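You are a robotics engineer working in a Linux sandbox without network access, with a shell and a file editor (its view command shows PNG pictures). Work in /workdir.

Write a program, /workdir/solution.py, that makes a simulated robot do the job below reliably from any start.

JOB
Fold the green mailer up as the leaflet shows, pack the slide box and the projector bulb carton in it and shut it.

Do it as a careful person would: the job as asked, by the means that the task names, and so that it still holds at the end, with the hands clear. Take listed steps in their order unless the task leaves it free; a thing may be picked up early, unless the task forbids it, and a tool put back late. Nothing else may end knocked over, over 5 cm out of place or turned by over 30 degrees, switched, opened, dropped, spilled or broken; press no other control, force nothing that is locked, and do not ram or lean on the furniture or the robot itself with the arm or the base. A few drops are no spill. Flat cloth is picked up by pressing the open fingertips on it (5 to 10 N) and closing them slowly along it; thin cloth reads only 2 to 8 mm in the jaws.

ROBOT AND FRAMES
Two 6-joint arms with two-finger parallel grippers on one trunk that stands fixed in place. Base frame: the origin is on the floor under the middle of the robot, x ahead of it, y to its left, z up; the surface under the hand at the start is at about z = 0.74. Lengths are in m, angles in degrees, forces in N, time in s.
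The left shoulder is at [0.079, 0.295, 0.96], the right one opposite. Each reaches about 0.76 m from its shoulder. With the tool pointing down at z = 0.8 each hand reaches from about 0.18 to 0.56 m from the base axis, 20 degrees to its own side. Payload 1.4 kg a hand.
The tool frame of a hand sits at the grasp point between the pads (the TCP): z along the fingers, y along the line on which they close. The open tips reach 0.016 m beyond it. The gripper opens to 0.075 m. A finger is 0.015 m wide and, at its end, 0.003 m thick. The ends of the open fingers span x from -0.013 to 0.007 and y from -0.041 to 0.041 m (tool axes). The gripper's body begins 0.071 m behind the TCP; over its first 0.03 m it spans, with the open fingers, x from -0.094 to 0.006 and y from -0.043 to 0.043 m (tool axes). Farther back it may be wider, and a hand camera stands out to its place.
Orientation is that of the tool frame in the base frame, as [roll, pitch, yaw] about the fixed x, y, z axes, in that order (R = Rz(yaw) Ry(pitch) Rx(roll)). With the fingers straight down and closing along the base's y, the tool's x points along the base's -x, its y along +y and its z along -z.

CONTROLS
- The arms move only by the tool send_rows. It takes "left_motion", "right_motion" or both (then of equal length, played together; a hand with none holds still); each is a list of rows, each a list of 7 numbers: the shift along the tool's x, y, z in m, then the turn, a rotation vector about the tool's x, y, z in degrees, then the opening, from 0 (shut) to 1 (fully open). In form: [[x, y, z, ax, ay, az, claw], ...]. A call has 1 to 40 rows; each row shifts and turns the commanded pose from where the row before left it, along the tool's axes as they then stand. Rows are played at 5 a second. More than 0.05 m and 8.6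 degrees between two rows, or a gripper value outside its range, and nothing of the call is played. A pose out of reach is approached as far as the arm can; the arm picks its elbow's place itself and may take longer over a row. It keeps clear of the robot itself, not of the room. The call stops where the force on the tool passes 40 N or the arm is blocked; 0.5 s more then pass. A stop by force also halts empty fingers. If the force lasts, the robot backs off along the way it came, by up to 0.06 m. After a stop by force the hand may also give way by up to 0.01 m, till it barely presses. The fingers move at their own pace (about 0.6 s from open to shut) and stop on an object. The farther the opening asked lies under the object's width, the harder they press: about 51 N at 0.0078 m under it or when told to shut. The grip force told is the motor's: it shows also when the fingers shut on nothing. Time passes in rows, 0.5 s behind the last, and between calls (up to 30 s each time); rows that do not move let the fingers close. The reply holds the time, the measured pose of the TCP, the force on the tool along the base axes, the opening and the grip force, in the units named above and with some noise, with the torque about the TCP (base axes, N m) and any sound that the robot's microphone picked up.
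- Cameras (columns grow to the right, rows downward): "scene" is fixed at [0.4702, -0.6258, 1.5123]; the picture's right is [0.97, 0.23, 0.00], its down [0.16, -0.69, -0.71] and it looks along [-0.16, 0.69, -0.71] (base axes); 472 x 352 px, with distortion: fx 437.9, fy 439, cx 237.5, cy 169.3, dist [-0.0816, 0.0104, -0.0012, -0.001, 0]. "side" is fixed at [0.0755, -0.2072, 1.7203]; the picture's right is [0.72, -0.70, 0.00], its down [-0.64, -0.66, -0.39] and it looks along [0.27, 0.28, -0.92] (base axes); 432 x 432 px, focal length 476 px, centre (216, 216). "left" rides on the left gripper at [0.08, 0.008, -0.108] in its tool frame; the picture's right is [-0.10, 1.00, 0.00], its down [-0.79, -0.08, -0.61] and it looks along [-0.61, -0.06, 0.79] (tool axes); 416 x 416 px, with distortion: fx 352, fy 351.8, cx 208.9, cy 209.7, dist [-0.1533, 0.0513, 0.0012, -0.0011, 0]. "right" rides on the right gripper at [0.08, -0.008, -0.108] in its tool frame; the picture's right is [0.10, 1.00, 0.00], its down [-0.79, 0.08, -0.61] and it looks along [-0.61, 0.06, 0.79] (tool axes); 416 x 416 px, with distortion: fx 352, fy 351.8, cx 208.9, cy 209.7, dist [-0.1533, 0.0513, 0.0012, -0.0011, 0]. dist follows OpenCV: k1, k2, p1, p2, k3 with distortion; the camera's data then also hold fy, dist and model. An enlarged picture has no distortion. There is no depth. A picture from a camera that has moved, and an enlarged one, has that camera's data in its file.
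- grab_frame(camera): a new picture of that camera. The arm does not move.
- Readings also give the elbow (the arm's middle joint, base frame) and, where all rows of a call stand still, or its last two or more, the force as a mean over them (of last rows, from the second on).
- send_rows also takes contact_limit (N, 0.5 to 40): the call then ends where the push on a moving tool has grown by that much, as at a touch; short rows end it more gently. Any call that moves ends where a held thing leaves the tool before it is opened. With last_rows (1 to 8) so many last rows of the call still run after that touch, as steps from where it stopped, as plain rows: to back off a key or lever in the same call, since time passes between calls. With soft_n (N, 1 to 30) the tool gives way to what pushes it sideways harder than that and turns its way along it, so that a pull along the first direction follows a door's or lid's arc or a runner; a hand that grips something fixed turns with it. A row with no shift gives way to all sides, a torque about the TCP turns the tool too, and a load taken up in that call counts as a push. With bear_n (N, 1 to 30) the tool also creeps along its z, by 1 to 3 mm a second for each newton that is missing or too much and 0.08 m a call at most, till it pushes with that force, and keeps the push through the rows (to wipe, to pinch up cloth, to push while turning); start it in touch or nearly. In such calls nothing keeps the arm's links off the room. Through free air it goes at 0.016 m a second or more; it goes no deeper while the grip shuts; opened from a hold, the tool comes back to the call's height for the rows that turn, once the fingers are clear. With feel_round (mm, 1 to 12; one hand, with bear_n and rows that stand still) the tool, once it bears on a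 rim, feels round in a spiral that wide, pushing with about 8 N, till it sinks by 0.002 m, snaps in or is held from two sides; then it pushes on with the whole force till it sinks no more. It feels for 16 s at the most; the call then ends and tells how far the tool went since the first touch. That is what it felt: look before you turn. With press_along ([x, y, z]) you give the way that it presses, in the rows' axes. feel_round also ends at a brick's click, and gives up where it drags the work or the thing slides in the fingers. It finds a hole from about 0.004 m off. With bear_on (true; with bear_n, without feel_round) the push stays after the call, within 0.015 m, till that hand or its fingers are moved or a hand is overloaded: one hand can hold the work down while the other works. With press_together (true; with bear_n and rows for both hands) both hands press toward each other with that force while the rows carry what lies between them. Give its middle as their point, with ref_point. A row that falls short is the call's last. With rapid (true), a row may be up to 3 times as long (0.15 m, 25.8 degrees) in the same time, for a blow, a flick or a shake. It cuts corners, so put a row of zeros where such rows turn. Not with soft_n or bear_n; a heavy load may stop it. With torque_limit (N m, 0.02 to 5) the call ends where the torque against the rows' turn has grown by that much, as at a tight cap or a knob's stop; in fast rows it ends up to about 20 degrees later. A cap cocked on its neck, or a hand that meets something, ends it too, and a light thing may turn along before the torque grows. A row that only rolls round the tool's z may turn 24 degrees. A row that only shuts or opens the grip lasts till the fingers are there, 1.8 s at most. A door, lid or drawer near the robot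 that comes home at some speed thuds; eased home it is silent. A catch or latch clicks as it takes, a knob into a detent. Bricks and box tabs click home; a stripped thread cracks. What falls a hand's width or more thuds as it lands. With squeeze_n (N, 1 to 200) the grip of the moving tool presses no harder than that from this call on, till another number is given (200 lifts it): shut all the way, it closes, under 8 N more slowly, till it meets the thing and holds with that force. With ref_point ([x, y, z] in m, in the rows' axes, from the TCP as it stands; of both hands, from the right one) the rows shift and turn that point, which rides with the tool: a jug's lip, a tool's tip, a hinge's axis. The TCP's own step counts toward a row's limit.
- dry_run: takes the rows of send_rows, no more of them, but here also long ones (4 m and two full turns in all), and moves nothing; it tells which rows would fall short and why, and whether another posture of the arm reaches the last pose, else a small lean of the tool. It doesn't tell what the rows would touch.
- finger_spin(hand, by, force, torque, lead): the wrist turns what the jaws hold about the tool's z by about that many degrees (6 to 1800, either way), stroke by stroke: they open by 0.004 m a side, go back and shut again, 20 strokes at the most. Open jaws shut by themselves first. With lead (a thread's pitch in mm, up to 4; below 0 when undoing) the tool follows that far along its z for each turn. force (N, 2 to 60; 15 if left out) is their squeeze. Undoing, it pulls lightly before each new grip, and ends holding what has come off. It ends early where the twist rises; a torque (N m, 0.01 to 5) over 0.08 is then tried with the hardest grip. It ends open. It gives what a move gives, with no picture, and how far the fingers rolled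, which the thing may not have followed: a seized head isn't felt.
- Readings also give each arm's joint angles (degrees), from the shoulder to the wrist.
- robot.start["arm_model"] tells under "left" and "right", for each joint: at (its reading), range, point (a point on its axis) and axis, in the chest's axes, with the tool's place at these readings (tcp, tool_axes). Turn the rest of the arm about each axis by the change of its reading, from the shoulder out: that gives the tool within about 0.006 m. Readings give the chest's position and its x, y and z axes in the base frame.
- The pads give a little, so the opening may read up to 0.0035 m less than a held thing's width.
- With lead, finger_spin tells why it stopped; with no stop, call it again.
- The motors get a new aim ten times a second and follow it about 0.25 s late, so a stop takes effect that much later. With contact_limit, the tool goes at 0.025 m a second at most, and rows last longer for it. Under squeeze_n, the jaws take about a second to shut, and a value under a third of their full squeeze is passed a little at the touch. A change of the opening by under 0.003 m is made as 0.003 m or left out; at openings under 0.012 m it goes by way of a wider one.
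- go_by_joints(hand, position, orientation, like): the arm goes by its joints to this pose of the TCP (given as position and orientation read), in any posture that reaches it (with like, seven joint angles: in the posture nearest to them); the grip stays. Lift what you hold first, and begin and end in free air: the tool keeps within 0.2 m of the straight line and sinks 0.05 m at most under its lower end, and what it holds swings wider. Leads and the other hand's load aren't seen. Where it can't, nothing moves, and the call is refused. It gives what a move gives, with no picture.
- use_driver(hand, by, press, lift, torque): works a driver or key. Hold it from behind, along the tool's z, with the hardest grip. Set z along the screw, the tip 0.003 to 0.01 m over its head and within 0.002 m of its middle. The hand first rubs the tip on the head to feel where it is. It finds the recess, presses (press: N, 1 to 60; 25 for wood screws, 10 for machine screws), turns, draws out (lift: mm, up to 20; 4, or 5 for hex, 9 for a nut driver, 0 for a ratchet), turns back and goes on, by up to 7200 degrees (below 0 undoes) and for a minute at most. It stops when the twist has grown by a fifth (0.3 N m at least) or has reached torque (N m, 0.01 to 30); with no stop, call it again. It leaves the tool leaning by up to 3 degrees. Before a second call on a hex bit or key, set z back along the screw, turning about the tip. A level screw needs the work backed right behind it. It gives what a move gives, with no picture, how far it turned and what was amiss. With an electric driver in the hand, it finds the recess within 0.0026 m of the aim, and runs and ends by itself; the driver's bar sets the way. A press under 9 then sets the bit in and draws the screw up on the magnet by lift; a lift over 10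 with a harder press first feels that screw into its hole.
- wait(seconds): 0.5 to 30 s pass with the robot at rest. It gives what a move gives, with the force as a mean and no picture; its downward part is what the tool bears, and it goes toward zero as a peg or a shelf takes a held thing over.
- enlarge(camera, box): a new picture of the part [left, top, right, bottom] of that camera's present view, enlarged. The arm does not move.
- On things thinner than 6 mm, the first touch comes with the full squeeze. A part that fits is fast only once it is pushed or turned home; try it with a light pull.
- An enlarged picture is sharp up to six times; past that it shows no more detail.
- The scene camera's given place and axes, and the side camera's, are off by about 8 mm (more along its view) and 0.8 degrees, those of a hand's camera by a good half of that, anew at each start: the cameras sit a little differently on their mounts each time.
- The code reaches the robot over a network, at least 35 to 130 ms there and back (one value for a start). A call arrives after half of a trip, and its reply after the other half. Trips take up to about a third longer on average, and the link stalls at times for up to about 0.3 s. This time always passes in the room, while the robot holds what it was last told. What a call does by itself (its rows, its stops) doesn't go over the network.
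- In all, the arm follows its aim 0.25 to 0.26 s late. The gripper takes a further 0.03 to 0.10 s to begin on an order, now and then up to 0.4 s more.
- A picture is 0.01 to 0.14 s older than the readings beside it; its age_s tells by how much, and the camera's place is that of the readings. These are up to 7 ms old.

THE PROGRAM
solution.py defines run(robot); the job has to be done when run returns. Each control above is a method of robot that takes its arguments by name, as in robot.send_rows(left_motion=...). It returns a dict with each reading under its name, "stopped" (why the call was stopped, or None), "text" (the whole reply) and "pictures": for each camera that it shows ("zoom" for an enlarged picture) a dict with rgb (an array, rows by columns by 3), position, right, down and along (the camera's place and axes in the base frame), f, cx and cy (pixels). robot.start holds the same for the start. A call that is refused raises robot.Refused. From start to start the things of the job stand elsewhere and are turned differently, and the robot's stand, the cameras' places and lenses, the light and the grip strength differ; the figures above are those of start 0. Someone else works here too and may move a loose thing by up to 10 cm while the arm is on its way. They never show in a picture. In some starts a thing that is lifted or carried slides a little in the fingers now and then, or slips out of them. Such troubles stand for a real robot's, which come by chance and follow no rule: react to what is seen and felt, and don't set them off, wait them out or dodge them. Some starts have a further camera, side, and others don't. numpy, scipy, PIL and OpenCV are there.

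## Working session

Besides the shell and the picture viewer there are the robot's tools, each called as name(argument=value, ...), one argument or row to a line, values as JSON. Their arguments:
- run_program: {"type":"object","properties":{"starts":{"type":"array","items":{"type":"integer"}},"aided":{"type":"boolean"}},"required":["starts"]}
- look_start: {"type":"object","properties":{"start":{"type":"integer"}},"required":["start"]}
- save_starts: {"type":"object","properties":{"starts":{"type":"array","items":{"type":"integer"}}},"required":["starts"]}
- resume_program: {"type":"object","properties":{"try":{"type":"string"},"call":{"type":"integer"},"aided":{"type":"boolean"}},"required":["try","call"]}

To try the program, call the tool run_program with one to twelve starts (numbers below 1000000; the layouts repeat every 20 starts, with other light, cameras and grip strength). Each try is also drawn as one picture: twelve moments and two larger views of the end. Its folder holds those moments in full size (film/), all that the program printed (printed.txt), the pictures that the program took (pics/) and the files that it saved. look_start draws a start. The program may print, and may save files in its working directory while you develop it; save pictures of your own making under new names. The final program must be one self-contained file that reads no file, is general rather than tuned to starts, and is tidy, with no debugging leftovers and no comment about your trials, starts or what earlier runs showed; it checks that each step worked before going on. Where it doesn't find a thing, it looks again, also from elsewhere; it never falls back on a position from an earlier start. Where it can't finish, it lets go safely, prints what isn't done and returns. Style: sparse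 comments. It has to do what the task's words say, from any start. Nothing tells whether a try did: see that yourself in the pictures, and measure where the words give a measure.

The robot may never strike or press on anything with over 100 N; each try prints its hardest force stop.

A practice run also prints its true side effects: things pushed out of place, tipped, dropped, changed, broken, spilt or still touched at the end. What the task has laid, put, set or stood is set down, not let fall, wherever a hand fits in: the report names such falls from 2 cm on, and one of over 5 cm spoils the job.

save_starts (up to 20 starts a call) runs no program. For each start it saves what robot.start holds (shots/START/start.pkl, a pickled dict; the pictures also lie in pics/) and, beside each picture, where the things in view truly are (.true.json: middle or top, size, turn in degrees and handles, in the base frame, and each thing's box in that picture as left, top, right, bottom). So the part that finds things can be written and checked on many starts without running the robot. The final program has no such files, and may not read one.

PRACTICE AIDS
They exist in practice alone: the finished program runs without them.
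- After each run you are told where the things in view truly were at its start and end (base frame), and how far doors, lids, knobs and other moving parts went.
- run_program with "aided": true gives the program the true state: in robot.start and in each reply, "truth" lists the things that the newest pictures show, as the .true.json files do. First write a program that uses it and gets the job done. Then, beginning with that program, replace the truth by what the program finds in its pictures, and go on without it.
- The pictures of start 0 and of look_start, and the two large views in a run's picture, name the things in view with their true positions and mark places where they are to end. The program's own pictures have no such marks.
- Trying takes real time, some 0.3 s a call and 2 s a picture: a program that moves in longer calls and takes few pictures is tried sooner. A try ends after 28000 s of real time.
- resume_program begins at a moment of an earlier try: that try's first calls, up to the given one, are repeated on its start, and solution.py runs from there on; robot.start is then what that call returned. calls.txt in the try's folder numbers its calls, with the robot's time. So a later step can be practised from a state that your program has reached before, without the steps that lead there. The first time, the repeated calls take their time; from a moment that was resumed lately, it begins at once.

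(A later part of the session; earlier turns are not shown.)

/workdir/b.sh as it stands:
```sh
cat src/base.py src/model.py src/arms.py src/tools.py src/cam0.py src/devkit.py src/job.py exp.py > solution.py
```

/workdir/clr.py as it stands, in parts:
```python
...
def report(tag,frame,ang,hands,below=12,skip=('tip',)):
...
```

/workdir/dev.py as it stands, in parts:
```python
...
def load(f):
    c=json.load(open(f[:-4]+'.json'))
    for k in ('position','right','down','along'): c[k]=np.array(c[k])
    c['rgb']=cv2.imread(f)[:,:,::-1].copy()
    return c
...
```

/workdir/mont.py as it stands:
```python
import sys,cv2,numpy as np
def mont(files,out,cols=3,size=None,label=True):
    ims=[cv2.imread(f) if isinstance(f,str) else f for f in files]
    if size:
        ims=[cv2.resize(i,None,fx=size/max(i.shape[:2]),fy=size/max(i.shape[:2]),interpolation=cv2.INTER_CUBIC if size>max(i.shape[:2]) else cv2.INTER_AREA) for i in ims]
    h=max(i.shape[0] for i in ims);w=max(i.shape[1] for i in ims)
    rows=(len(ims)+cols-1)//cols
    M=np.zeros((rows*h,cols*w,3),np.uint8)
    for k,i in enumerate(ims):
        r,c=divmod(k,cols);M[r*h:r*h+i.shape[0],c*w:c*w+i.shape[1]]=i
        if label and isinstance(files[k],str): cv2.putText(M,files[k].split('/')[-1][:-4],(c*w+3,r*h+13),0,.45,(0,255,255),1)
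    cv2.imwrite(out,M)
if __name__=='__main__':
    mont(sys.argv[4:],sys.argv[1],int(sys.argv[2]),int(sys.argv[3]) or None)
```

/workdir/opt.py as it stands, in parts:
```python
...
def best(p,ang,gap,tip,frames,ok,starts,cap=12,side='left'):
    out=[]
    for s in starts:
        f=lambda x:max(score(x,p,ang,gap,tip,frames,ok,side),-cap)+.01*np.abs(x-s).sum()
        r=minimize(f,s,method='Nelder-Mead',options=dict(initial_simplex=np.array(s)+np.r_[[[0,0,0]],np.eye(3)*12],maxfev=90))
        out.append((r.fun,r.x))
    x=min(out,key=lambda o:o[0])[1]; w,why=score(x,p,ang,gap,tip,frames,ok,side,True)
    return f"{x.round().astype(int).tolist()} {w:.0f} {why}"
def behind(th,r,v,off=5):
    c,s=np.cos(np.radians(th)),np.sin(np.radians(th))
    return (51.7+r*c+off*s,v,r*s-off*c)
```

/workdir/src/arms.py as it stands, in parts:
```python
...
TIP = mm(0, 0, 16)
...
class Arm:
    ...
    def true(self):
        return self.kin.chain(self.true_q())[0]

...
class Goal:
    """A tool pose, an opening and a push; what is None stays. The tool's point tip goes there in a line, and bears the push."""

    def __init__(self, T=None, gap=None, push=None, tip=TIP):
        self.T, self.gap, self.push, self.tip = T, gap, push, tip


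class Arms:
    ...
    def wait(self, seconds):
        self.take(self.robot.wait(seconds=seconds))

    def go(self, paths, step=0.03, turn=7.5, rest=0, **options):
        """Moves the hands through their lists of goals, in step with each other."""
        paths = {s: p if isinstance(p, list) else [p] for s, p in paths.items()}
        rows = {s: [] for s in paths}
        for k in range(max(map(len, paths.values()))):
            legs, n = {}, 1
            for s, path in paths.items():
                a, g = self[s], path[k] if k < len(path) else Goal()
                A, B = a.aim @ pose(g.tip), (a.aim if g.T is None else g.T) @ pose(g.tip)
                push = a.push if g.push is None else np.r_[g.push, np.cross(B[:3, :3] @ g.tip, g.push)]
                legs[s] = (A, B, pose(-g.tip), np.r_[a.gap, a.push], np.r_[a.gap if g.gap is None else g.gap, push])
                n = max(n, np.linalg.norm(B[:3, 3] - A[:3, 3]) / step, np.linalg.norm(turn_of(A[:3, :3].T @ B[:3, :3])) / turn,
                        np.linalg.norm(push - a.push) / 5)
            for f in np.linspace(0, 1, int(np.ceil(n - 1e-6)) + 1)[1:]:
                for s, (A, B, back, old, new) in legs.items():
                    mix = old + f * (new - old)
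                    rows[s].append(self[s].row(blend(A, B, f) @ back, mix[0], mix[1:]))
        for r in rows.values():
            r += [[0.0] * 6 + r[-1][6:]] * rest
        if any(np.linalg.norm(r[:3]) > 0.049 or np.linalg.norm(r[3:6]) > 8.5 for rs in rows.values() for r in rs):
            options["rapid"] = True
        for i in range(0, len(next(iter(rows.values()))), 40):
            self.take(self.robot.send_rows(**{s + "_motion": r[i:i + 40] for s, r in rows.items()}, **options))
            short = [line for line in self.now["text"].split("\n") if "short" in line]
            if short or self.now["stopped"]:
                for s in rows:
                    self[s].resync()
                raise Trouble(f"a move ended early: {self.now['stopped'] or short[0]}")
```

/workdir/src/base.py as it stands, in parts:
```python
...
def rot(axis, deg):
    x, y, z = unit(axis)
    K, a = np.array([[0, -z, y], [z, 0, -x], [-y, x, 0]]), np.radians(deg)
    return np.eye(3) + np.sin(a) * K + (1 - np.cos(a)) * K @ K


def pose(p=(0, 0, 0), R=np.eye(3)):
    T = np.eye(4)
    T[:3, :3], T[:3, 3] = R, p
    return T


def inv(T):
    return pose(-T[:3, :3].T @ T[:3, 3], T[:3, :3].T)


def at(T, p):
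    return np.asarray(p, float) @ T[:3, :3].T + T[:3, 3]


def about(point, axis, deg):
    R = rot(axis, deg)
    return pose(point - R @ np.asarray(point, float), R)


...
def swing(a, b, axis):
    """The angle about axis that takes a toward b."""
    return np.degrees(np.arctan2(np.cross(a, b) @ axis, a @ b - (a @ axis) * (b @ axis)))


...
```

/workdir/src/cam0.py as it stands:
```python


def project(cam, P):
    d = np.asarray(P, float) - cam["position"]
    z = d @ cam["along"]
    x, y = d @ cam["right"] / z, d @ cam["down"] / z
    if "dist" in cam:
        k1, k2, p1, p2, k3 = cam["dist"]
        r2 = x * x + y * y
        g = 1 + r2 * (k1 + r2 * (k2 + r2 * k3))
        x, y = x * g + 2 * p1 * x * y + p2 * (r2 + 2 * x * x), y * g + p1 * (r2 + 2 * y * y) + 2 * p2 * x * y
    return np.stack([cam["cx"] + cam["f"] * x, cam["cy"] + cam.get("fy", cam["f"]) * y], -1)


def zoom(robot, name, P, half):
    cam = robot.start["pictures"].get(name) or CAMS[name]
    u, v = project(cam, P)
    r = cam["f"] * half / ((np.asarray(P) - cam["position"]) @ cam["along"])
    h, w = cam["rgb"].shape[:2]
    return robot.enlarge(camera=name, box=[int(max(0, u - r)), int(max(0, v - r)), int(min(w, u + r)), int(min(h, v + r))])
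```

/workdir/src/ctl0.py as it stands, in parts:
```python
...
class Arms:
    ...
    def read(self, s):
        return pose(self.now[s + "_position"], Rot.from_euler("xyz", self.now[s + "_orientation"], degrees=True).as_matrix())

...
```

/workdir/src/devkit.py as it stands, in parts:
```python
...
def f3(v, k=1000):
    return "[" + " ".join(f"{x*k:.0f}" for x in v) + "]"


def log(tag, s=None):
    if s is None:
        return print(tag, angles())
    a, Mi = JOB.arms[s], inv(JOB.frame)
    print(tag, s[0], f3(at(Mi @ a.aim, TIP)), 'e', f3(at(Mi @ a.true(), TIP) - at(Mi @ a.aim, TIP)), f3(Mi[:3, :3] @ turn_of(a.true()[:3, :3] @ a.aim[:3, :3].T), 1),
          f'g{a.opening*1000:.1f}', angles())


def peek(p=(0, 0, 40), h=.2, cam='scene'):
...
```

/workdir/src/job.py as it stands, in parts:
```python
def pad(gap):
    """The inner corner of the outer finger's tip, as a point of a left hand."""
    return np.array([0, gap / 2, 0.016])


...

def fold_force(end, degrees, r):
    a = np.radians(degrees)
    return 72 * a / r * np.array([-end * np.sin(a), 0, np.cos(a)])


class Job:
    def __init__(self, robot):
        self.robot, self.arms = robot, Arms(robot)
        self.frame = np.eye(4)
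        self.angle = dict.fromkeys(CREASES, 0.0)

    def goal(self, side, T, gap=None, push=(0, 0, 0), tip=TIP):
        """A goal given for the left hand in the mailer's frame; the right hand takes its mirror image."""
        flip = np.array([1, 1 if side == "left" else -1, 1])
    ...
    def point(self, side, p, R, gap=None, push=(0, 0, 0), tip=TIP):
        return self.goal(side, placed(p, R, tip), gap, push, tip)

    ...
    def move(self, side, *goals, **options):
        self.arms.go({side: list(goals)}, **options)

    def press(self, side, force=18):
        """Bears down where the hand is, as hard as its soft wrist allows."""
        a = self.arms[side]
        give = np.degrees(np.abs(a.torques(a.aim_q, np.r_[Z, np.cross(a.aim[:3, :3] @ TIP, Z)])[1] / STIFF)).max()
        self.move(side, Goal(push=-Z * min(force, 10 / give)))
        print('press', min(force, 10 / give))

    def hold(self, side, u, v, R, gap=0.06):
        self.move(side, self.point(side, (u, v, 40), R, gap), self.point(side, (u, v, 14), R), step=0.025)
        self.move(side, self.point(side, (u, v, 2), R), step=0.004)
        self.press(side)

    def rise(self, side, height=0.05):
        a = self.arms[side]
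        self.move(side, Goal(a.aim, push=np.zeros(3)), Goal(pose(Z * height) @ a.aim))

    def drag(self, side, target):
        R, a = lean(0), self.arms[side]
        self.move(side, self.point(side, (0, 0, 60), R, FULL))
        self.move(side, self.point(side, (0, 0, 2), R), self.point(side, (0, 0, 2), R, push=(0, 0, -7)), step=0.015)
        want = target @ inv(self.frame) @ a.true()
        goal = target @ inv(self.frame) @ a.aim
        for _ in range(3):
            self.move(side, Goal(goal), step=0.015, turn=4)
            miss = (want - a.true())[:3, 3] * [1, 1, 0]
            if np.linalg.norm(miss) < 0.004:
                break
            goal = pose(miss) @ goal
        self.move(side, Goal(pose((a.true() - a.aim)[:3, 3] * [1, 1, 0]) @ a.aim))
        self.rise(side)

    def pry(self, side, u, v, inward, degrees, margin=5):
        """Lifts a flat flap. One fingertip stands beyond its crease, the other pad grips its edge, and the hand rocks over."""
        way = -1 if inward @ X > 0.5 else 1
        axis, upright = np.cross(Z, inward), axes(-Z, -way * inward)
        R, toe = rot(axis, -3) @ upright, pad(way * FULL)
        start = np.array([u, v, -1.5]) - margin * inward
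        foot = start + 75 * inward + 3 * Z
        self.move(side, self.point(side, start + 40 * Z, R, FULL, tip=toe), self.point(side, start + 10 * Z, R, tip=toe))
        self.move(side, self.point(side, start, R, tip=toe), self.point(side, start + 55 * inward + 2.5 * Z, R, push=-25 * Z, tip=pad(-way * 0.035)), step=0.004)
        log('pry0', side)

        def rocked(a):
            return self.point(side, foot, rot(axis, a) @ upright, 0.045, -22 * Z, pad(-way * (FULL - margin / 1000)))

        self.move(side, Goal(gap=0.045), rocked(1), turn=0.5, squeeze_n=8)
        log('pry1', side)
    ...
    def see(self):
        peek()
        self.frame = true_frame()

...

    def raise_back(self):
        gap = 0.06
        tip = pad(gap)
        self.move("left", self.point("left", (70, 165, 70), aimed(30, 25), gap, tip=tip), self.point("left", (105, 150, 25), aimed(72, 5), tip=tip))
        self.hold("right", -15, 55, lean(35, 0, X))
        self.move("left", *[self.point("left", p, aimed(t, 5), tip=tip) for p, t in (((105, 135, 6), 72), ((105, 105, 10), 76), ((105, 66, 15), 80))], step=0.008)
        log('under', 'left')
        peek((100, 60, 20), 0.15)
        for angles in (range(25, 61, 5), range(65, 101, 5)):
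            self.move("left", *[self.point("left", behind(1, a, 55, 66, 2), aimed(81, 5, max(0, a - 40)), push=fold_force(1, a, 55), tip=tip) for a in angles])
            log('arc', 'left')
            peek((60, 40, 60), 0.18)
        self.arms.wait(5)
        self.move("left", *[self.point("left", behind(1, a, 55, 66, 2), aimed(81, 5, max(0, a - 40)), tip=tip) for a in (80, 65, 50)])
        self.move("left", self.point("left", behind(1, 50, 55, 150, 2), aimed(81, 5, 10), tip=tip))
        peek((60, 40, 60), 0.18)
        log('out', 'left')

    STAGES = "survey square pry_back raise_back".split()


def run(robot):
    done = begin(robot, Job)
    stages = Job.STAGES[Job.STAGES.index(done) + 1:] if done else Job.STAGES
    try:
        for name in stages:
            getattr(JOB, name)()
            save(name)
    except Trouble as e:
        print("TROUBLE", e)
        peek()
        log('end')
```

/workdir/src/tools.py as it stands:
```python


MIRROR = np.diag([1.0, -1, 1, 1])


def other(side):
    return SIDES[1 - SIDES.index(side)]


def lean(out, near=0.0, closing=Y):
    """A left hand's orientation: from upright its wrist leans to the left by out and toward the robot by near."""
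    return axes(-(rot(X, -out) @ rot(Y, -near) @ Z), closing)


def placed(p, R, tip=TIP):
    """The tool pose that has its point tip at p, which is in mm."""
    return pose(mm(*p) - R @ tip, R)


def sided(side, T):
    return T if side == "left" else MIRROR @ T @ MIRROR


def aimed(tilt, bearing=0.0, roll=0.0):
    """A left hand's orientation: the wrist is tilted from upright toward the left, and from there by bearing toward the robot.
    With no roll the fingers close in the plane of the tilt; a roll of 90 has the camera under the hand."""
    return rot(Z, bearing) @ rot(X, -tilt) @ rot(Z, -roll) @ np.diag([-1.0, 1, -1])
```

View /workdir/v/a.png

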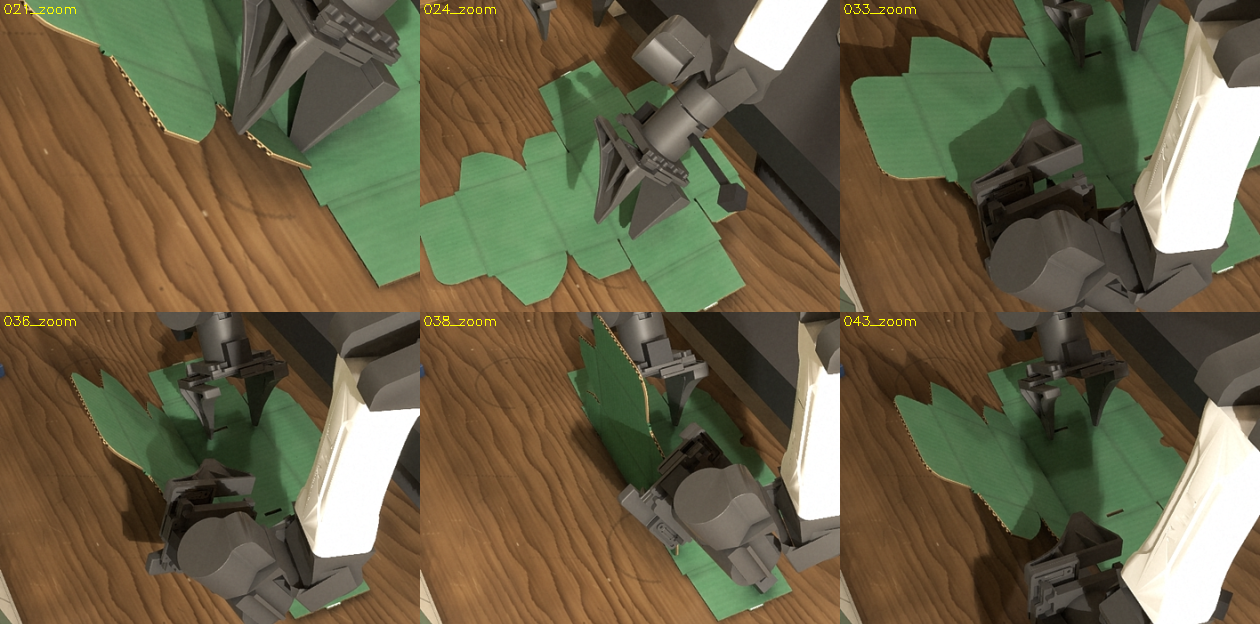

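```bash
cd /workdir; cat > d4.py <<'E'
exec(open('/workdir/opt.py').read())
F=[pose([.30,.02,.7415]),pose([.315,.0,.7415],rot(Z,4)),pose([.285,.04,.7415],rot(Z,-4))]
for th in (50,57,70,90,110,130,145):
    for r,v in ((45,64),(54,64)):
        print(th,r,v,best(behind(th,r,v,5),{'back':th},0,TIP,F,{'back':6},[(72,-22,-10),(60,-30,0)]),flush=True)
E
OMP_NUM_THREADS=1 python3 d4.py
```

```text
50 45 64 [73, -17, 2] -5 ('rail', 'left wing')
50 54 64 [77, -1, 7] -4 ('finger', 'left back ear')
57 45 64 [78, -18, -5] -1 ('finger', 'left back ear')
57 54 64 [80, -15, -9] -2 ('finger', 'left back ear')
70 45 64 [57, -37, -23] 4 ('finger', 'lid')
70 54 64 [73, -22, -13] 2 ('finger', 'lid')
90 45 64 [51, -44, -3] 7 ('finger', 'left back ear')
90 54 64 [56, -41, 52] 6 ('finger', 'lid')
110 45 64 [33, -70, 19] 12 ('finger', 'left back ear')
110 54 64 [39, -65, 36] 9 ('finger', 'lid')
130 45 64 [40, -54, 0] 12 ('finger', 'left back ear')
130 54 64 [44, -61, 44] 12 ('finger', 'lid')
145 45 64 [15, -23, -10] 12 ('finger', 'left back ear')
145 54 64 [48, -58, 44] 12 ('tip', 'left wing')
```

```bash
cd /workdir; python3 - <<'E'
s=open('src/job.py').read()
a=s.index("    def raise_back"); b=s.index("    STAGES")
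s=s[:a]+'''    def raise_back(self):
        gap = 0.06
        tip = pad(gap)
        self.move("left", self.point("left", (70, 165, 70), aimed(30, 25), gap, tip=tip), self.point("left", (105, 150, 25), aimed(72, 5), tip=tip))
        self.hold("right", -29, 55, lean(35, 0, X), 0.034)
        self.move("left", *[self.point("left", p, aimed(t, 5), tip=tip) for p, t in (((105, 135, 6), 72), ((105, 105, 10), 76), ((105, 66, 15), 80))], step=0.008)
        log('under', 'left')
        self.move("left", *[self.point("left", behind(1, a, 55, 66, 2), aimed(81, 5, max(0, a - 42)), push=fold_force(1, a, 55), tip=tip) for a in range(25, 106, 5)], rest=15)
        peek((60, 40, 60), 0.18)
        log('arc', 'left')
        self.move("left", *[self.point("left", behind(1, a, 55, 66, 2), aimed(81, 5, max(0, a - 42)), tip=tip) for a in (80, 65, 50)],
                  self.point("left", behind(1, 50, 55, 150, 2), aimed(81, 5, 8), tip=tip))
        self.rise("right", 0.03)
        self.hold("right", 0, 185, lean(35, 0, X), 0.07)
        self.see()
        log('out', 'left')

    def over_back(self):
        def finger(a, v=64, off=4, push=True):
            R = aimed(*(np.interp(a, (57, 70, 90, 110, 140), k) for k in ((76, 70, 58, 50, 45), (-18, -24, -35, -45, -50), (-5, -10, -3, 0, 0))))
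            return self.point("left", behind(1, a, 47, v, off), R, 0, fold_force(1, a, 47) * np.clip((a - 55) / 40, 0, 1) * push)

        self.move("left", finger(50, 150, 14), finger(50, 64, 8), step=0.02)
        peek((60, 40, 60), 0.18)
        log('in', 'left')
        for angles in (range(60, 101, 8), range(102, 143, 8)):
            self.move("left", *map(finger, angles))
            peek((60, 40, 60), 0.18)
            log('arc', 'left')
            log('arc', 'right')
        self.arms.wait(10)
        self.move("left", *[finger(a, push=False) for a in (130, 110, 90)], finger(75, 64, 10, False), finger(75, 160, 20, False))
        self.see()
        log('out', 'left')

'''+s[b:]
s=s.replace('raise_back".split()','raise_back over_back".split()')
open('src/job.py','w').write(s)
E
sh b.sh
```

```text
(no output)
```

resume_program(
  try="044_start18",
  call=18,
  aided=true,
)

```text
start 18: the program ran to its end; ended at 71 s after 15 calls; force stops 0; side effects: ml box right inner is still touched; picture: runs/045_start18/film.png
truly, at the start (base frame, m): green mailer middle [0.336, -0.103, 0.741], turned -91.0 degrees; slide box middle [0.49, 0.253, 0.749], turned -8.0 degrees; green mailer inside top [0.34, -0.103, 0.743], turned -91.0 degrees; projector bulb carton middle [0.543, -0.367, 0.749], turned -74.0 degrees; pump strainer middle [0.375, 0.65, 0.904], turned -90.0 degrees; pump housing middle [0.384, 0.642, 0.869], turned -90.0 degrees; pump gasket middle [0.375, 0.65, 0.841], turned -90.0 degrees; scrap tray middle [0.45, 0.415, 0.754], turned -90.0 degrees; worn impeller middle [0.27, 0.46, 0.753], turned -90.0 degrees; pump motor middle [0.375, 0.65, 0.828], turned -90.0 degrees; knurled panel nut middle [0.26, -0.551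, 0.755], turned -90.0 degrees; knurled panel nut middle [0.26, -0.609, 0.755], turned -90.0 degrees; cartridge fuse middle [0.321, -0.58, 0.761], turned -90.0 degrees; cartridge fuse middle [0.369, -0.58, 0.761], turned -90.0 degrees; fuse parts board middle [0.35, -0.58, 0.752], turned -90.0 degrees; main plug middle [0.44, -0.58, 0.772], turned -90.0 degrees
truly, at the end (base frame, m): green mailer middle [0.3, -0.017, 0.742], turned -91.0 degrees; slide box middle [0.49, 0.253, 0.749], turned -8.0 degrees; green mailer inside top [0.304, -0.017, 0.743], turned -91.0 degrees; projector bulb carton middle [0.543, -0.367, 0.749], turned -74.0 degrees; green mailer right inner wall middle [0.296, -0.204, 0.741], turned to 0.1 degrees (shut 90.0, open 0.0); green mailer right wall top middle [0.297, -0.169, 0.741], turned to -0.0 degrees (shut 90.0, open 0.0); green mailer left lid wing middle [0.438, 0.076, 0.82], turned to -1.4 degrees (shut 90.0, open 0.0); green mailer left back ear middle [0.376, 0.084, 0.763], turned to 1.3 degrees (shut 90.0, open 0.0); green mailer right outer wall middle [0.298, -0.133, 0.741], turned to -0.0 degrees (shut 90.0, open 0.0); green mailer left wall top middle [0.303, 0.135, 0.742], turned to -0.1 degrees (shut 90.0, open 0.0); green mailer right front ear middle [0.216, -0.118, 0.742], turned to 1.4 degrees (shut 90.0, open 0.0); green mailer right back ear middle [0.372, -0.121, 0.763], turned to 0.0 degrees (shut 90.0, open 0.0); green mailer left outer wall middle [0.303, 0.099, 0.742], turned to 0.0 degrees (shut 90.0, open 0.0); green mailer left inner wall middle [0.304, 0.17, 0.742], turned to 0.1 degrees (shut 90.0, open 0.0); green mailer lid middle [0.435, -0.02, 0.82], turned to -1.3 degrees (shut 90.0, open 0.0);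 green mailer back wall middle [0.375, -0.019, 0.764], turned to 43.9 degrees (shut 90.0, open 0.0)
truly, parts that move: green mailer back wall turns from 90 (shut) to 0 (open) degrees: 0 at the start, 0 to 90.7 on the way, 43.9 at the end; green mailer front wall turns from 90 (shut) to 0 (open) degrees: 0.1 at the start, 0.1 to 0.3 on the way, 0.3 at the end; green mailer left outer wall turns from 90 (shut) to 0 (open) degrees: 0 at the start, -0.2 to 1.5 on the way, 0 at the end; green mailer right outer wall turns from 90 (shut) to 0 (open) degrees: 0 at the start, -0.2 to 0.8 on the way, -0 at the end; green mailer left back ear turns from 90 (shut) to 0 (open) degrees: 0.1 at the start, -0.3 to 10.8 on the way, 1.3 at the end; green mailer left front ear turns from 90 (shut) to 0 (open) degrees: 0.1 at the start, 0.1 to 1.4 on the way, 1.3 at the end; green mailer right back ear turns from 90 (shut) to 0 (open) degrees: 0 at the start, 0 to 0 on the way, 0 at the end; green mailer right front ear turns from 90 (shut) to 0 (open) degrees: 0 at the start, 0 to 1.4 on the way, 1.4 at the end
press 18
under l [105 61 45] e [1 1 -2] [1 -0 0] g62.0 ba=21 Lbaea=7 Lto=1 | [0.305, -0.02, 0.741] y-4 t0
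arc l [13 62 67] e [7 1 6] [-0 1 2] g59.3 ba=91 Lbaea=2 Rfrea=1 Rou=1 | [0.3, -0.017, 0.742] y-1 t0
press 18
out l [99 136 70] e [-4 1 -2] [0 1 -0] g59.0 ba=44 Lbaea=1 Lliwi=-1 li=-1 Rfrea=1 | [0.3, -0.017, 0.742] y-1 t0
== raise_back done at call 32, t=70
TROUBLE the left hand cannot reach [0.4   0.146 0.772] ([  2.  82.  56.  92.  22. -47.])
end ba=44 Lbaea=1 Lliwi=-1 li=-1 Rfrea=1 | [0.3, -0.017, 0.742] y-1 t0
```

```bash
cd /workdir; python3 - <<'E'
s=open('src/arms.py').read()
s=s.replace('''    def __init__(self, T=None, gap=None, push=None, tip=TIP):
        self.T, self.gap, self.push, self.tip = T, gap, push, tip''','''    def __init__(self, T=None, gap=None, push=None, tip=TIP, twist=0.0):
        self.T, self.gap, self.push, self.tip, self.twist = T, gap, push, tip, twist''')
s=s.replace("np.cross(B[:3, :3] @ g.tip, g.push)]","np.cross(B[:3, :3] @ g.tip, g.push) + g.twist * Z]")
open('src/arms.py','w').write(s)
s=open('src/job.py').read()
a=s.index("def fold_force"); b=s.index("class Job")
s=s[:a]+'''def fold_force(end, degrees, r, rest=0.0, down=0.0):
    """What it takes to hold a wall there, plus a share of that toward the crease."""
    a = np.radians(degrees)
    force = 4.7 * np.clip(degrees - rest, 0, 0.45 * degrees + 3) / r
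    return force * np.array([-end * (np.sin(a) + down * np.cos(a)), 0, np.cos(a) - down * np.sin(a)])


'''+s[b:]
s=s.replace('''        self.press(side)

''','''        self.press(side)
        self.held = (side, self.arms[side].true(), self.frame, self.arms[side].push[:3])

    def carried(self):
        """The mailer's frame, as it has given with the hand that holds it."""
        side, was, frame, _ = self.held
        now = self.arms[side].true()
        shift = (at(now, TIP) - at(was, TIP)) * [1, 1, 0]
        return pose(shift) @ about(at(was, TIP), Z, swing(was[:3, 1], now[:3, 1], Z)) @ frame

    def against(self, side, goals, **options):
        """Moves one hand while the holding hand takes up its push."""
        holder, was, _, bear = self.held
        braces = []
        for g in goals:
            level = g.push * [1, 1, 0]
            braces.append(Goal(push=bear - 0.7 * level, twist=-0.7 * np.cross(at(g.T, g.tip) - at(was, TIP), level)[2]))
        self.arms.go({side: goals, holder: braces}, **options)

    def fold(self, side, end, finger, first, last, tip, off):
        """Takes a wall along its arc till the fingertip shows that it is there."""
        self.against(side, [finger(a) for a in np.linspace(first, last, 2 + int((last - first) / 8))])
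        asked = last
        for _ in range(5):
            u, _, z = 1000 * at(sided(side, inv(self.carried()) @ self.arms[side].true()), tip)
            r = np.hypot(end * u - 51.7, z)
            angle = np.degrees(np.arctan2(z, end * u - 51.7) + np.arcsin(off / r))
            peek((60, 40, 60), 0.18)
            C = self.carried()
            log(f'fold {asked:.0f} {angle:.0f} r{r:.0f} {f3(C[:2, 3])} {np.degrees(np.arctan2(C[1, 0], C[0, 0])):.1f}', side)
            if last - angle < 2:
                break
            asked += min(last - angle, 12)
            self.against(side, [finger(asked)])

''',1)
a=s.index("    def raise_back"); b=s.index("    STAGES")
s=s[:a]+'''    def raise_back(self):
        gap = 0.06
        tip = pad(gap)

        def finger(a, v=66):
            return self.point("left", behind(1, a, 55, v, 2), aimed(81, 5, np.clip(a - 42, 0, 62)), gap, fold_force(1, a, 55, 15), tip)

        self.move("left", self.point("left", (70, 165, 70), aimed(30, 25), gap, tip=tip), self.point("left", (105, 150, 25), aimed(72, 5), tip=tip))
        self.hold("right", -29, 55, lean(35, 0, X), 0.034)
        self.move("left", *[self.point("left", p, aimed(t, 5), tip=tip) for p, t in (((105, 135, 6), 72), ((105, 105, 10), 76), ((105, 66, 15), 80))], step=0.008)
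        self.fold("left", 1, finger, 25, 103, tip, 2)
        self.arms.wait(5)
        away = [finger(80), finger(65), finger(50), finger(50, 150)]
        for g in away:
            g.push = np.zeros(3)
        self.against("left", away)
        self.rise("right", 0.03)
        self.see()
        self.hold("right", -10, 155, lean(42, 0, X), 0.07)
        self.see()
        log('out', 'left')

    def over_back(self):
        def finger(a, v=64, off=4):
            R = aimed(*(np.interp(a, (50, 57, 70, 90, 110, 140), k) for k in ((80, 76, 70, 58, 50, 45), (-8, -18, -24, -35, -45, -50), (0, -5, -10, -3, 0, 0))))
            return self.point("left", behind(1, a, 52, v, off), R, 0, fold_force(1, a, 52, 55, np.interp(a, (70, 90), (0, 0.5))))

        self.move("left", finger(50, 150, 12), finger(50, 64, 8), step=0.02)
        peek((60, 40, 60), 0.18)
        log('in', 'left')
        self.fold("left", 1, finger, 57, 142, TIP, 4)
        self.arms.wait(10)
        away = [finger(a) for a in (130, 110, 90)] + [finger(75, 64, 10)]
        for g in away:
            g.push = np.zeros(3)
        self.against("left", away + [self.point("left", (90, 160, 70), aimed(55, -10))])
        self.see()
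        log('out', 'left')

'''+s[b:]
open('src/job.py','w').write(s)
E
sh b.sh
```

```text
(no output)
```

resume_program(
  try="044_start18",
  call=18,
  aided=true,
)

```text
start 18: the program ran to its end; ended at 75 s after 18 calls; force stops 0; side effects: ml box right inner is still touched; ml slides is still touched; picture: runs/046_start18/film.png
truly, at the start (base frame, m): green mailer middle [0.336, -0.103, 0.741], turned -91.0 degrees; slide box middle [0.49, 0.253, 0.749], turned -8.0 degrees; green mailer inside top [0.34, -0.103, 0.743], turned -91.0 degrees; projector bulb carton middle [0.543, -0.367, 0.749], turned -74.0 degrees; pump strainer middle [0.375, 0.65, 0.904], turned -90.0 degrees; pump housing middle [0.384, 0.642, 0.869], turned -90.0 degrees; pump gasket middle [0.375, 0.65, 0.841], turned -90.0 degrees; scrap tray middle [0.45, 0.415, 0.754], turned -90.0 degrees; worn impeller middle [0.27, 0.46, 0.753], turned -90.0 degrees; pump motor middle [0.375, 0.65, 0.828], turned -90.0 degrees; knurled panel nut middle [0.26, -0.551, 0.755], turned -90.0 degrees; knurled panel nut middle [0.26, -0.609, 0.755], turned -90.0 degrees; cartridge fuse middle [0.321, -0.58, 0.761], turned -90.0 degrees; cartridge fuse middle [0.369, -0.58, 0.761], turned -90.0 degrees; fuse parts board middle [0.35, -0.58, 0.752], turned -90.0 degrees; main plug middle [0.44, -0.58, 0.772], turned -90.0 degrees
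truly, at the end (base frame, m): green mailer middle [0.302, -0.017, 0.742], turned -92.0 degrees; slide box middle [0.484, 0.241, 0.749], turned -20.0 degrees; green mailer inside top [0.306, -0.017, 0.743], turned -92.0 degrees; projector bulb carton middle [0.543, -0.367, 0.749], turned -74.0 degrees; green mailer right wall top middle [0.296, -0.169, 0.742], turned to -0.8 degrees (shut 90.0, open 0.0); green mailer right inner wall middle [0.295, -0.204, 0.742], turned to 0.8 degrees (shut 90.0, open 0.0); green mailer right outer wall middle [0.298, -0.133, 0.742], turned to 0.0 degrees (shut 90.0, open 0.0); green mailer left back ear middle [0.378, 0.083, 0.765], turned to 1.4 degrees (shut 90.0, open 0.0); green mailer left lid wing middle [0.433, 0.074, 0.828], turned to -0.9 degrees (shut 90.0, open 0.0); green mailer right front ear middle [0.216, -0.116, 0.742], turned to 1.4 degrees (shut 90.0, open 0.0); green mailer right back ear middle [0.37, -0.122, 0.765], turned to 0.0 degrees (shut 90.0, open 0.0); green mailer left wall top middle [0.308, 0.135, 0.742], turned to -0.1 degrees (shut 90.0, open 0.0); green mailer left outer wall middle [0.307, 0.099, 0.742], turned to 0.0 degrees (shut 90.0, open 0.0); green mailer left inner wall middle [0.31, 0.17, 0.742], turned to 0.1 degrees (shut 90.0, open 0.0); green mailer back wall middle [0.375, -0.02, 0.766], turned to 49.1 degrees (shut 90.0, open 0.0); green mailer lid middle [0.429, -0.022, 0.828], turned to -0.4 degrees (shut 90.0, open 0.0)
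truly, parts that move: green mailer left back ear turns from 90 (shut) to 0 (open) degrees: -0.3 at the start, -0.3 to 7.8 on the way, 1.4 at the end; green mailer left outer wall turns from 90 (shut) to 0 (open) degrees: 0 at the start, 0 to 0 on the way, 0 at the end; green mailer left wall top turns from 90 (shut) to 0 (open) degrees: 1 at the start, -0.1 to 1 on the way, -0.1 at the end; green mailer right inner wall turns from 90 (shut) to 0 (open) degrees: 0.1 at the start, 0.1 to 0.8 on the way, 0.8 at the end; green mailer left inner wall turns from 90 (shut) to 0 (open) degrees: 0.1 at the start, 0.1 to 0.1 on the way, 0.1 at the end; green mailer right wall top turns from 90 (shut) to 0 (open) degrees: 0 at the start, -0.8 to 0 on the way, -0.8 at the end; green mailer left lid wing turns from 90 (shut) to 0 (open) degrees: 0.1 at the start, -0.9 to 1.2 on the way, -0.9 at the end; green mailer back wall turns from 90 (shut) to 0 (open) degrees: 16 at the start, 16 to 96.4 on the way, 49.1 at the end
press 18
fold 103 104 r58 [310 -22] -5.0 l [15 61 68] e [2 1 3] [0 1 1] g59.5 ba=96 Lbaea=1 Lliwi=1 li=-7 Rfrea=1 Rou=1 | [0.302, -0.018, 0.742] y-2 t0
press 18
out l [95 139 70] e [-3 1 -1] [0 1 -1] g59.0 ba=49 Lbaea=1 Lliwi=-1 Rfrea=1 Rin=1 | [0.302, -0.018, 0.742] y-2 t0
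== raise_back done at call 34, t=73
TROUBLE a move ended early: stopped in row 5 (left hand): the arm was blocked; the commanded pose is now the measured one
end ba=49 Lbaea=1 Lliwi=-1 Rfrea=1 Rin=1 Rto=-1 | [0.302, -0.017, 0.742] y-2 t0
```

```bash
cd /workdir; cat lay.py | head -40; python3 - <<'E'
import json,glob
for s in range(20):
    T={}
    for f in glob.glob(f'/workdir/shots/{s}/**/*.true.json',recursive=True):
        j=json.load(open(f)); j=j if isinstance(j,list) else j.get('things',j)
        for t in j: T.setdefault(t['name'],t)
    def c(n): 
        t=T.get(n); 
        return '-' if not t else f"({(t.get('centre') or t.get('top'))[0]:.2f},{(t.get('centre') or t.get('top'))[1]:.2f},{t['yaw']:.0f})"
    print(s,'M',c('green mailer'),'S',c('slide box'),'B',c('projector bulb carton'),'tray',c('scrap tray'),'imp',c('worn impeller'),'fuse',c('fuse parts board'),[n for n in T if not any(k in n for k in('green','pump','fuse','nut','plug','slide','bulb','tray','impel'))])
print(T['scrap tray'],T['fuse parts board'])
E
```

```text
import json,glob,pickle
exec(open('src/base.py').read()); exec(open('src/model.py').read()); exec(open('src/cam0.py').read())
from mont import mont
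def things(s):
    T={}
    for f in glob.glob(f'shots/{s}/pics/*.true.json'):
        for t in [t for t in json.load(open(f))['things'] if 'centre' in t]: T[t['name']+str(t['centre'])]=t
    return list(T.values())
if __name__=='__main__':
  ims=[]
  for s in range(20):
    st=pickle.load(open(f'shots/{s}/start.pkl','rb')); k=260
    xs=np.arange(.85,0,-1/k); ys=np.arange(.6,-.6,-1/k); yy,xx=np.meshgrid(ys,xs)
    c=st['pictures']['side']; uv=project(c,np.stack([xx,yy,0*xx+.74],-1)).astype(np.float32)
    im=cv2.remap(c['rgb'][...,::-1].copy(),uv[...,0],uv[...,1],cv2.INTER_LINEAR)
    px=lambda P:np.c_[(.6-P[:,1])*k,(.85-P[:,0])*k].round().astype(np.int32)
    for t in things(s):
        if t['name'].startswith('green mailer '): continue
        if t['name']=='green mailer':
            M=pose(t['centre'],rot(Z,t['yaw']+90))
            for n,p in PANELS.items(): cv2.polylines(im,[px(at(M,np.c_[p[3],0*p[3][:,0]]))],True,(0,255,0))
            cv2.putText(im,f"{s}: {t['centre'][0]} {t['centre'][1]} {t['yaw']+90:.0f}",(2,12),0,.4,(0,255,255))
        elif 'size' in t:
            a,b=t['size'][:2]; P=at(pose(t['centre'],rot(Z,t['yaw'])),[[a/2,b/2,0],[-a/2,b/2,0],[-a/2,-b/2,0],[a/2,-b/2,0]])
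            cv2.polylines(im,[px(P)],True,(0,0,255) if 'slide' in t['name'] else (255,100,0) if 'carton' in t['name'] else (255,255,255))
            if 'leaflet' in t['name']: print(s,t['centre'],t['size'],t['yaw'])
    cv2.line(im,*map(tuple,px(np.array([[.16,.4],[.16,-.4]])).tolist()),(255,0,255))
    ims.append(im)
  mont(ims,'v/a.png',5)
0 M (0.27,0.08,-87) S (0.39,0.28,113) B (0.42,-0.18,-169) tray - imp - fuse (0.30,-0.48,-90) []
1 M (0.29,-0.03,-78) S (0.60,0.17,170) B (0.36,-0.36,165) tray (0.45,0.41,-90) imp (0.27,0.46,-90) fuse - []
2 M (0.35,0.02,-69) S (0.47,0.27,4) B (0.54,-0.14,-157) tray (0.50,0.56,-90) imp (0.32,0.61,-90) fuse (0.40,-0.43,-90) ['panel cover']
3 M (0.31,-0.07,-66) S (0.50,0.24,115) B (0.54,-0.21,42) tray (0.50,0.47,-90) imp (0.32,0.51,-90) fuse (0.40,-0.53,-90) []
4 M (0.39,-0.02,-108) S (0.65,0.25,171) B (0.50,-0.25,116) tray (0.50,0.52,-90) imp (0.32,0.56,-90) fuse (0.40,-0.48,-90) ['panel cover']
5 M (0.38,0.10,-79) S (0.54,0.33,-109) B (0.56,-0.15,4) tray (0.50,0.56,-90) imp (0.32,0.61,-90) fuse (0.40,-0.43,-90) ['panel cover']
6 M (0.28,0.18,-124) S (0.48,0.31,95) B (0.30,-0.08,-52) tray - imp - fuse - []
7 M (0.28,0.05,-128) S (0.61,0.29,-17) B (0.47,-0.24,-37) tray (0.45,0.52,-90) imp (0.27,0.56,-90) fuse (0.35,-0.48,-90) []
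8 M (0.28,-0.00,-83) S (0.38,0.34,-109) B (0.42,-0.17,-68) tray - imp - fuse (0.30,-0.38,-90) []
9 M (0.37,0.00,-107) S (0.52,0.31,-102) B (0.56,-0.18,-148) tray (0.50,0.61,-90) imp (0.32,0.66,-90) fuse (0.40,-0.38,-90) ['panel cover']
10 M (0.38,-0.01,-104) S (0.54,0.14,-19) B (0.51,-0.30,53) tray (0.55,0.47,-90) imp (0.37,0.51,-90) fuse (0.45,-0.53,-90) []
11 M (0.34,-0.08,-68) S (0.52,0.19,38) B (0.59,-0.20,-11) tray (0.50,0.47,-90) imp (0.32,0.51,-90) fuse (0.40,-0.53,-90) []
12 M (0.32,0.01,-102) S (0.52,0.17,-6) B (0.50,-0.24,120) tray (0.45,0.47,-90) imp (0.27,0.51,-90) fuse - []
13 M (0.30,0.04,-92) S (0.47,0.27,179) B (0.52,-0.24,118) tray (0.45,0.56,-90) imp (0.27,0.61,-90) fuse - []
14 M (0.29,0.06,-89) S (0.56,0.43,132) B (0.46,-0.13,-60) tray - imp - fuse - []
15 M (0.32,0.02,-95) S (0.57,0.31,92) B (0.58,-0.22,15) tray (0.50,0.56,-90) imp (0.32,0.61,-90) fuse (0.40,-0.43,-90) ['panel cover']
16 M (0.41,-0.04,-57) S (0.60,0.25,-161) B (0.62,-0.12,-128) tray - imp (0.37,0.51,-90) fuse - []
17 M (0.28,0.12,-66) S (0.39,0.39,-74) B (0.39,-0.16,47) tray - imp - fuse - []
18 M (0.34,-0.10,-91) S (0.49,0.25,-8) B (0.54,-0.37,-74) tray (0.45,0.41,-90) imp (0.27,0.46,-90) fuse (0.35,-0.58,-90) []
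19 M (0.25,-0.03,-65) S (0.38,0.21,-173) B (0.48,-0.28,-90) tray - imp - fuse (0.30,-0.53,-90) []Traceback (most recent call last):
  File "<stdin>", line 11, in <module>
KeyError: 'scrap tray'
```

```bash
cd /workdir; OMP_NUM_THREADS=1 python3 lay.py | head -22
```

```text
9 [0.689, -0.63, 0.873] [0.42, 0.193, 0.265] -90.0
```

View /workdir/v/a.png

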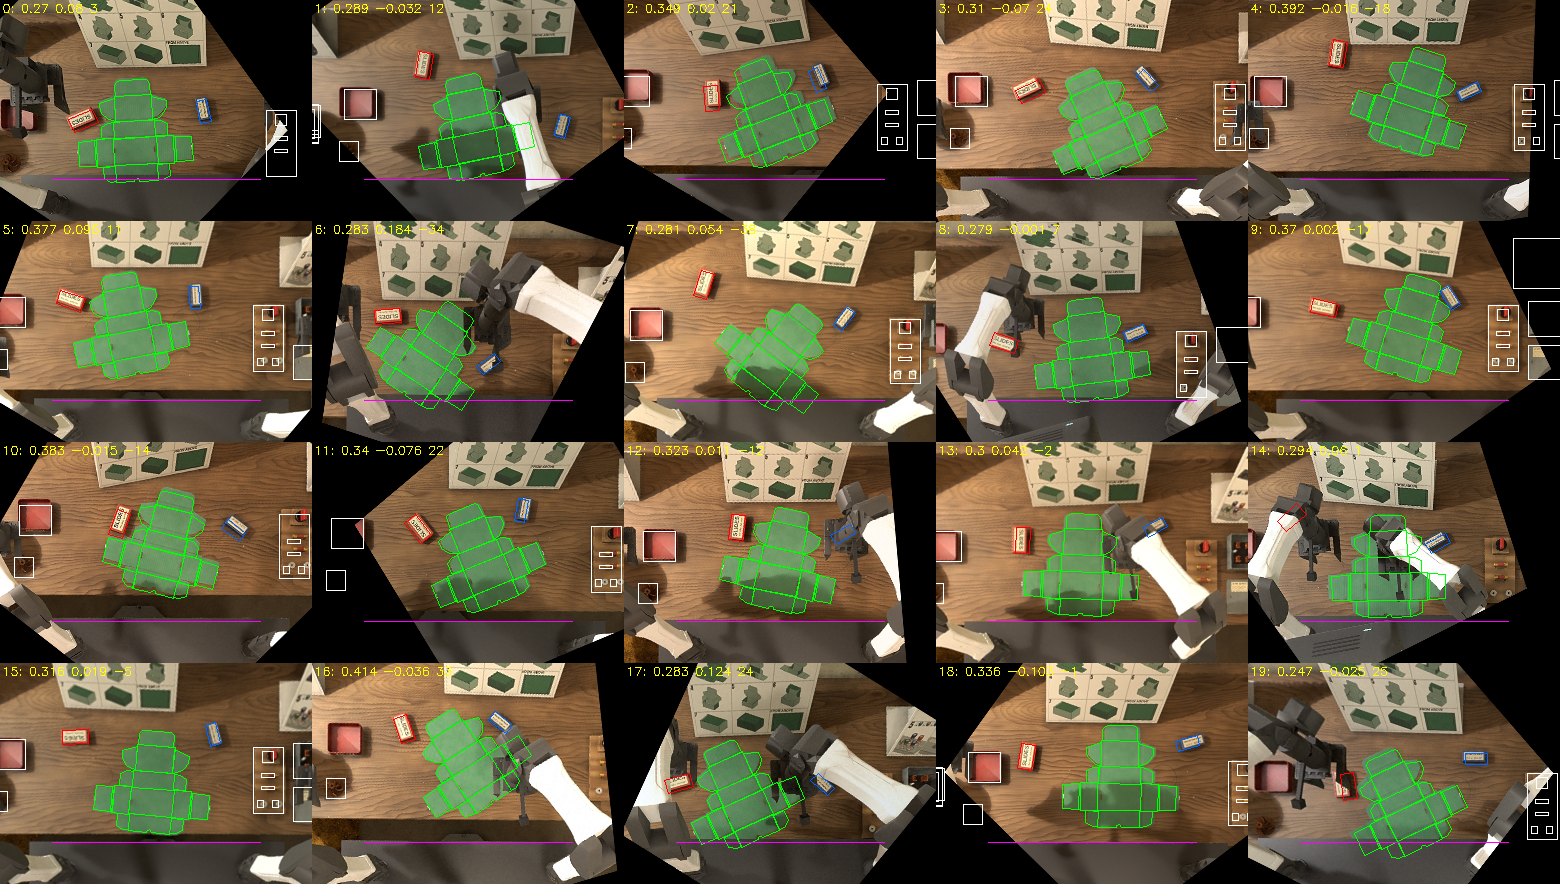

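```bash
cd /workdir; cat > d5.py <<'E'
exec(open('/workdir/opt.py').read())
M=pose([.30,-.01,.7415])
for u,v,R,g in ((-29,55,lean(35,0,X),.034),(-29,62,lean(42,0,X),.034),(-25,60,lean(35,15,X),0.),(-25,60,lean(30,25,X),0.),(-25,60,rot(Z,20)@lean(35,0,X),.04),(-20,50,rot(Z,30)@lean(35,0,X),.05)):
  for th in (96,108):
    report(f'{u} {v} {th}',M,{'back':th},{'right':(M@sided('right',placed((u,v,2),R)),g)},20)
E
OMP_NUM_THREADS=1 python3 d5.py; python3 - <<'E'
import json
for t in json.load(open('/workdir/shots/18/pics/000_scene.true.json'))['things']:
    if 'slide' in t['name'] or 'carton' in t['name']: print(t)
E
```

```text
-29 55 96 | r q[38, 21, 143, -8, 63, -46] sp32 finger/table:6 j4/tuck:13
-29 55 108 | r q[38, 21, 143, -8, 63, -46] sp32 rail/lid:-8 rail/Rwing:-1 j4/tuck:2 cyl/Rwing:4 finger/lid:5 finger/table:6 cyl/lid:11 j4/lid:13 box/lid:14 box/tuck:15 finger/Rwing:15 cyl/tuck:15 rail/tuck:15 j4/Rwing:17 rail/Rback ear:19
-29 62 96 | r q[33, 22, 148, -16, 56, -48] sp27 finger/table:4
-29 62 108 | r q[33, 22, 148, -16, 56, -48] sp27 rail/lid:-8 rail/Rwing:-5 finger/lid:4 finger/table:4 cyl/Rwing:7 finger/Rwing:11 rail/tuck:14 box/lid:14 box/Rwing:15 box/tuck:16 j4/Rwing:19 rail/Rback ear:20
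-25 60 96 | r q[45, 19, 155, -30, 78, -37] sp20 finger/table:5 m5/plate:14
-25 60 108 | r q[45, 19, 155, -30, 78, -37] sp20 finger/table:5 rail/lid:11 m5/plate:14 rail/tuck:15 rail/Rwing:17 j4/tuck:18
-25 60 96 | r q[53, 20, 156, -35, 94, -31] sp19 m5/plate:-12 finger/table:4 cyl/plate:13
-25 60 108 | r q[53, 20, 156, -35, 94, -31] sp19 m5/plate:-12 finger/table:4 cyl/plate:13
-25 60 96 | r q[41, 19, 149, -20, 74, -25] sp26 finger/table:6 rail/lid:8 finger/lid:14 rail/Rwing:17
-25 60 108 | r q[41, 19, 149, -20, 74, -25] sp26 finger/lid:-10 rail/lid:-7 rail/Rwing:-6 j4/tuck:4 finger/Rwing:5 finger/table:6 box/lid:9 box/tuck:10 box/Rwing:14 cyl/Rwing:14 rail/tuck:15 cyl/lid:18 finger/back:18
-20 50 96 | r q[44, 20, 149, -23, 81, -13] sp26 rail/lid:-2 finger/lid:2 finger/table:6 rail/Rwing:10 finger/Rwing:17
-20 50 108 | r q[44, 20, 149, -23, 81, -13] sp26 finger/lid:-12 rail/lid:-7 j4/tuck:-6 rail/Rwing:-5 finger/Rwing:0 box/lid:4 finger/table:6 box/tuck:6 finger/back:9 cyl/Rwing:14 rail/tuck:15 cyl/lid:15 box/Rwing:16 finger/Rback ear:18 cyl/tuck:18
{'name': 'slide box', 'centre': [0.49, 0.253, 0.749], 'size': [0.1, 0.054, 0.019], 'yaw': -8.0, 'tilt': 0, 'foot_top_z': [0.74, 0.759], 'box': [217, 285, 271, 326]}
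{'name': 'projector bulb carton', 'centre': [0.543, -0.367, 0.749], 'size': [0.085, 0.04, 0.019], 'yaw': -74.0, 'tilt': 0, 'foot_top_z': [0.74, 0.759], 'box': [117, 127, 144, 150]}
```

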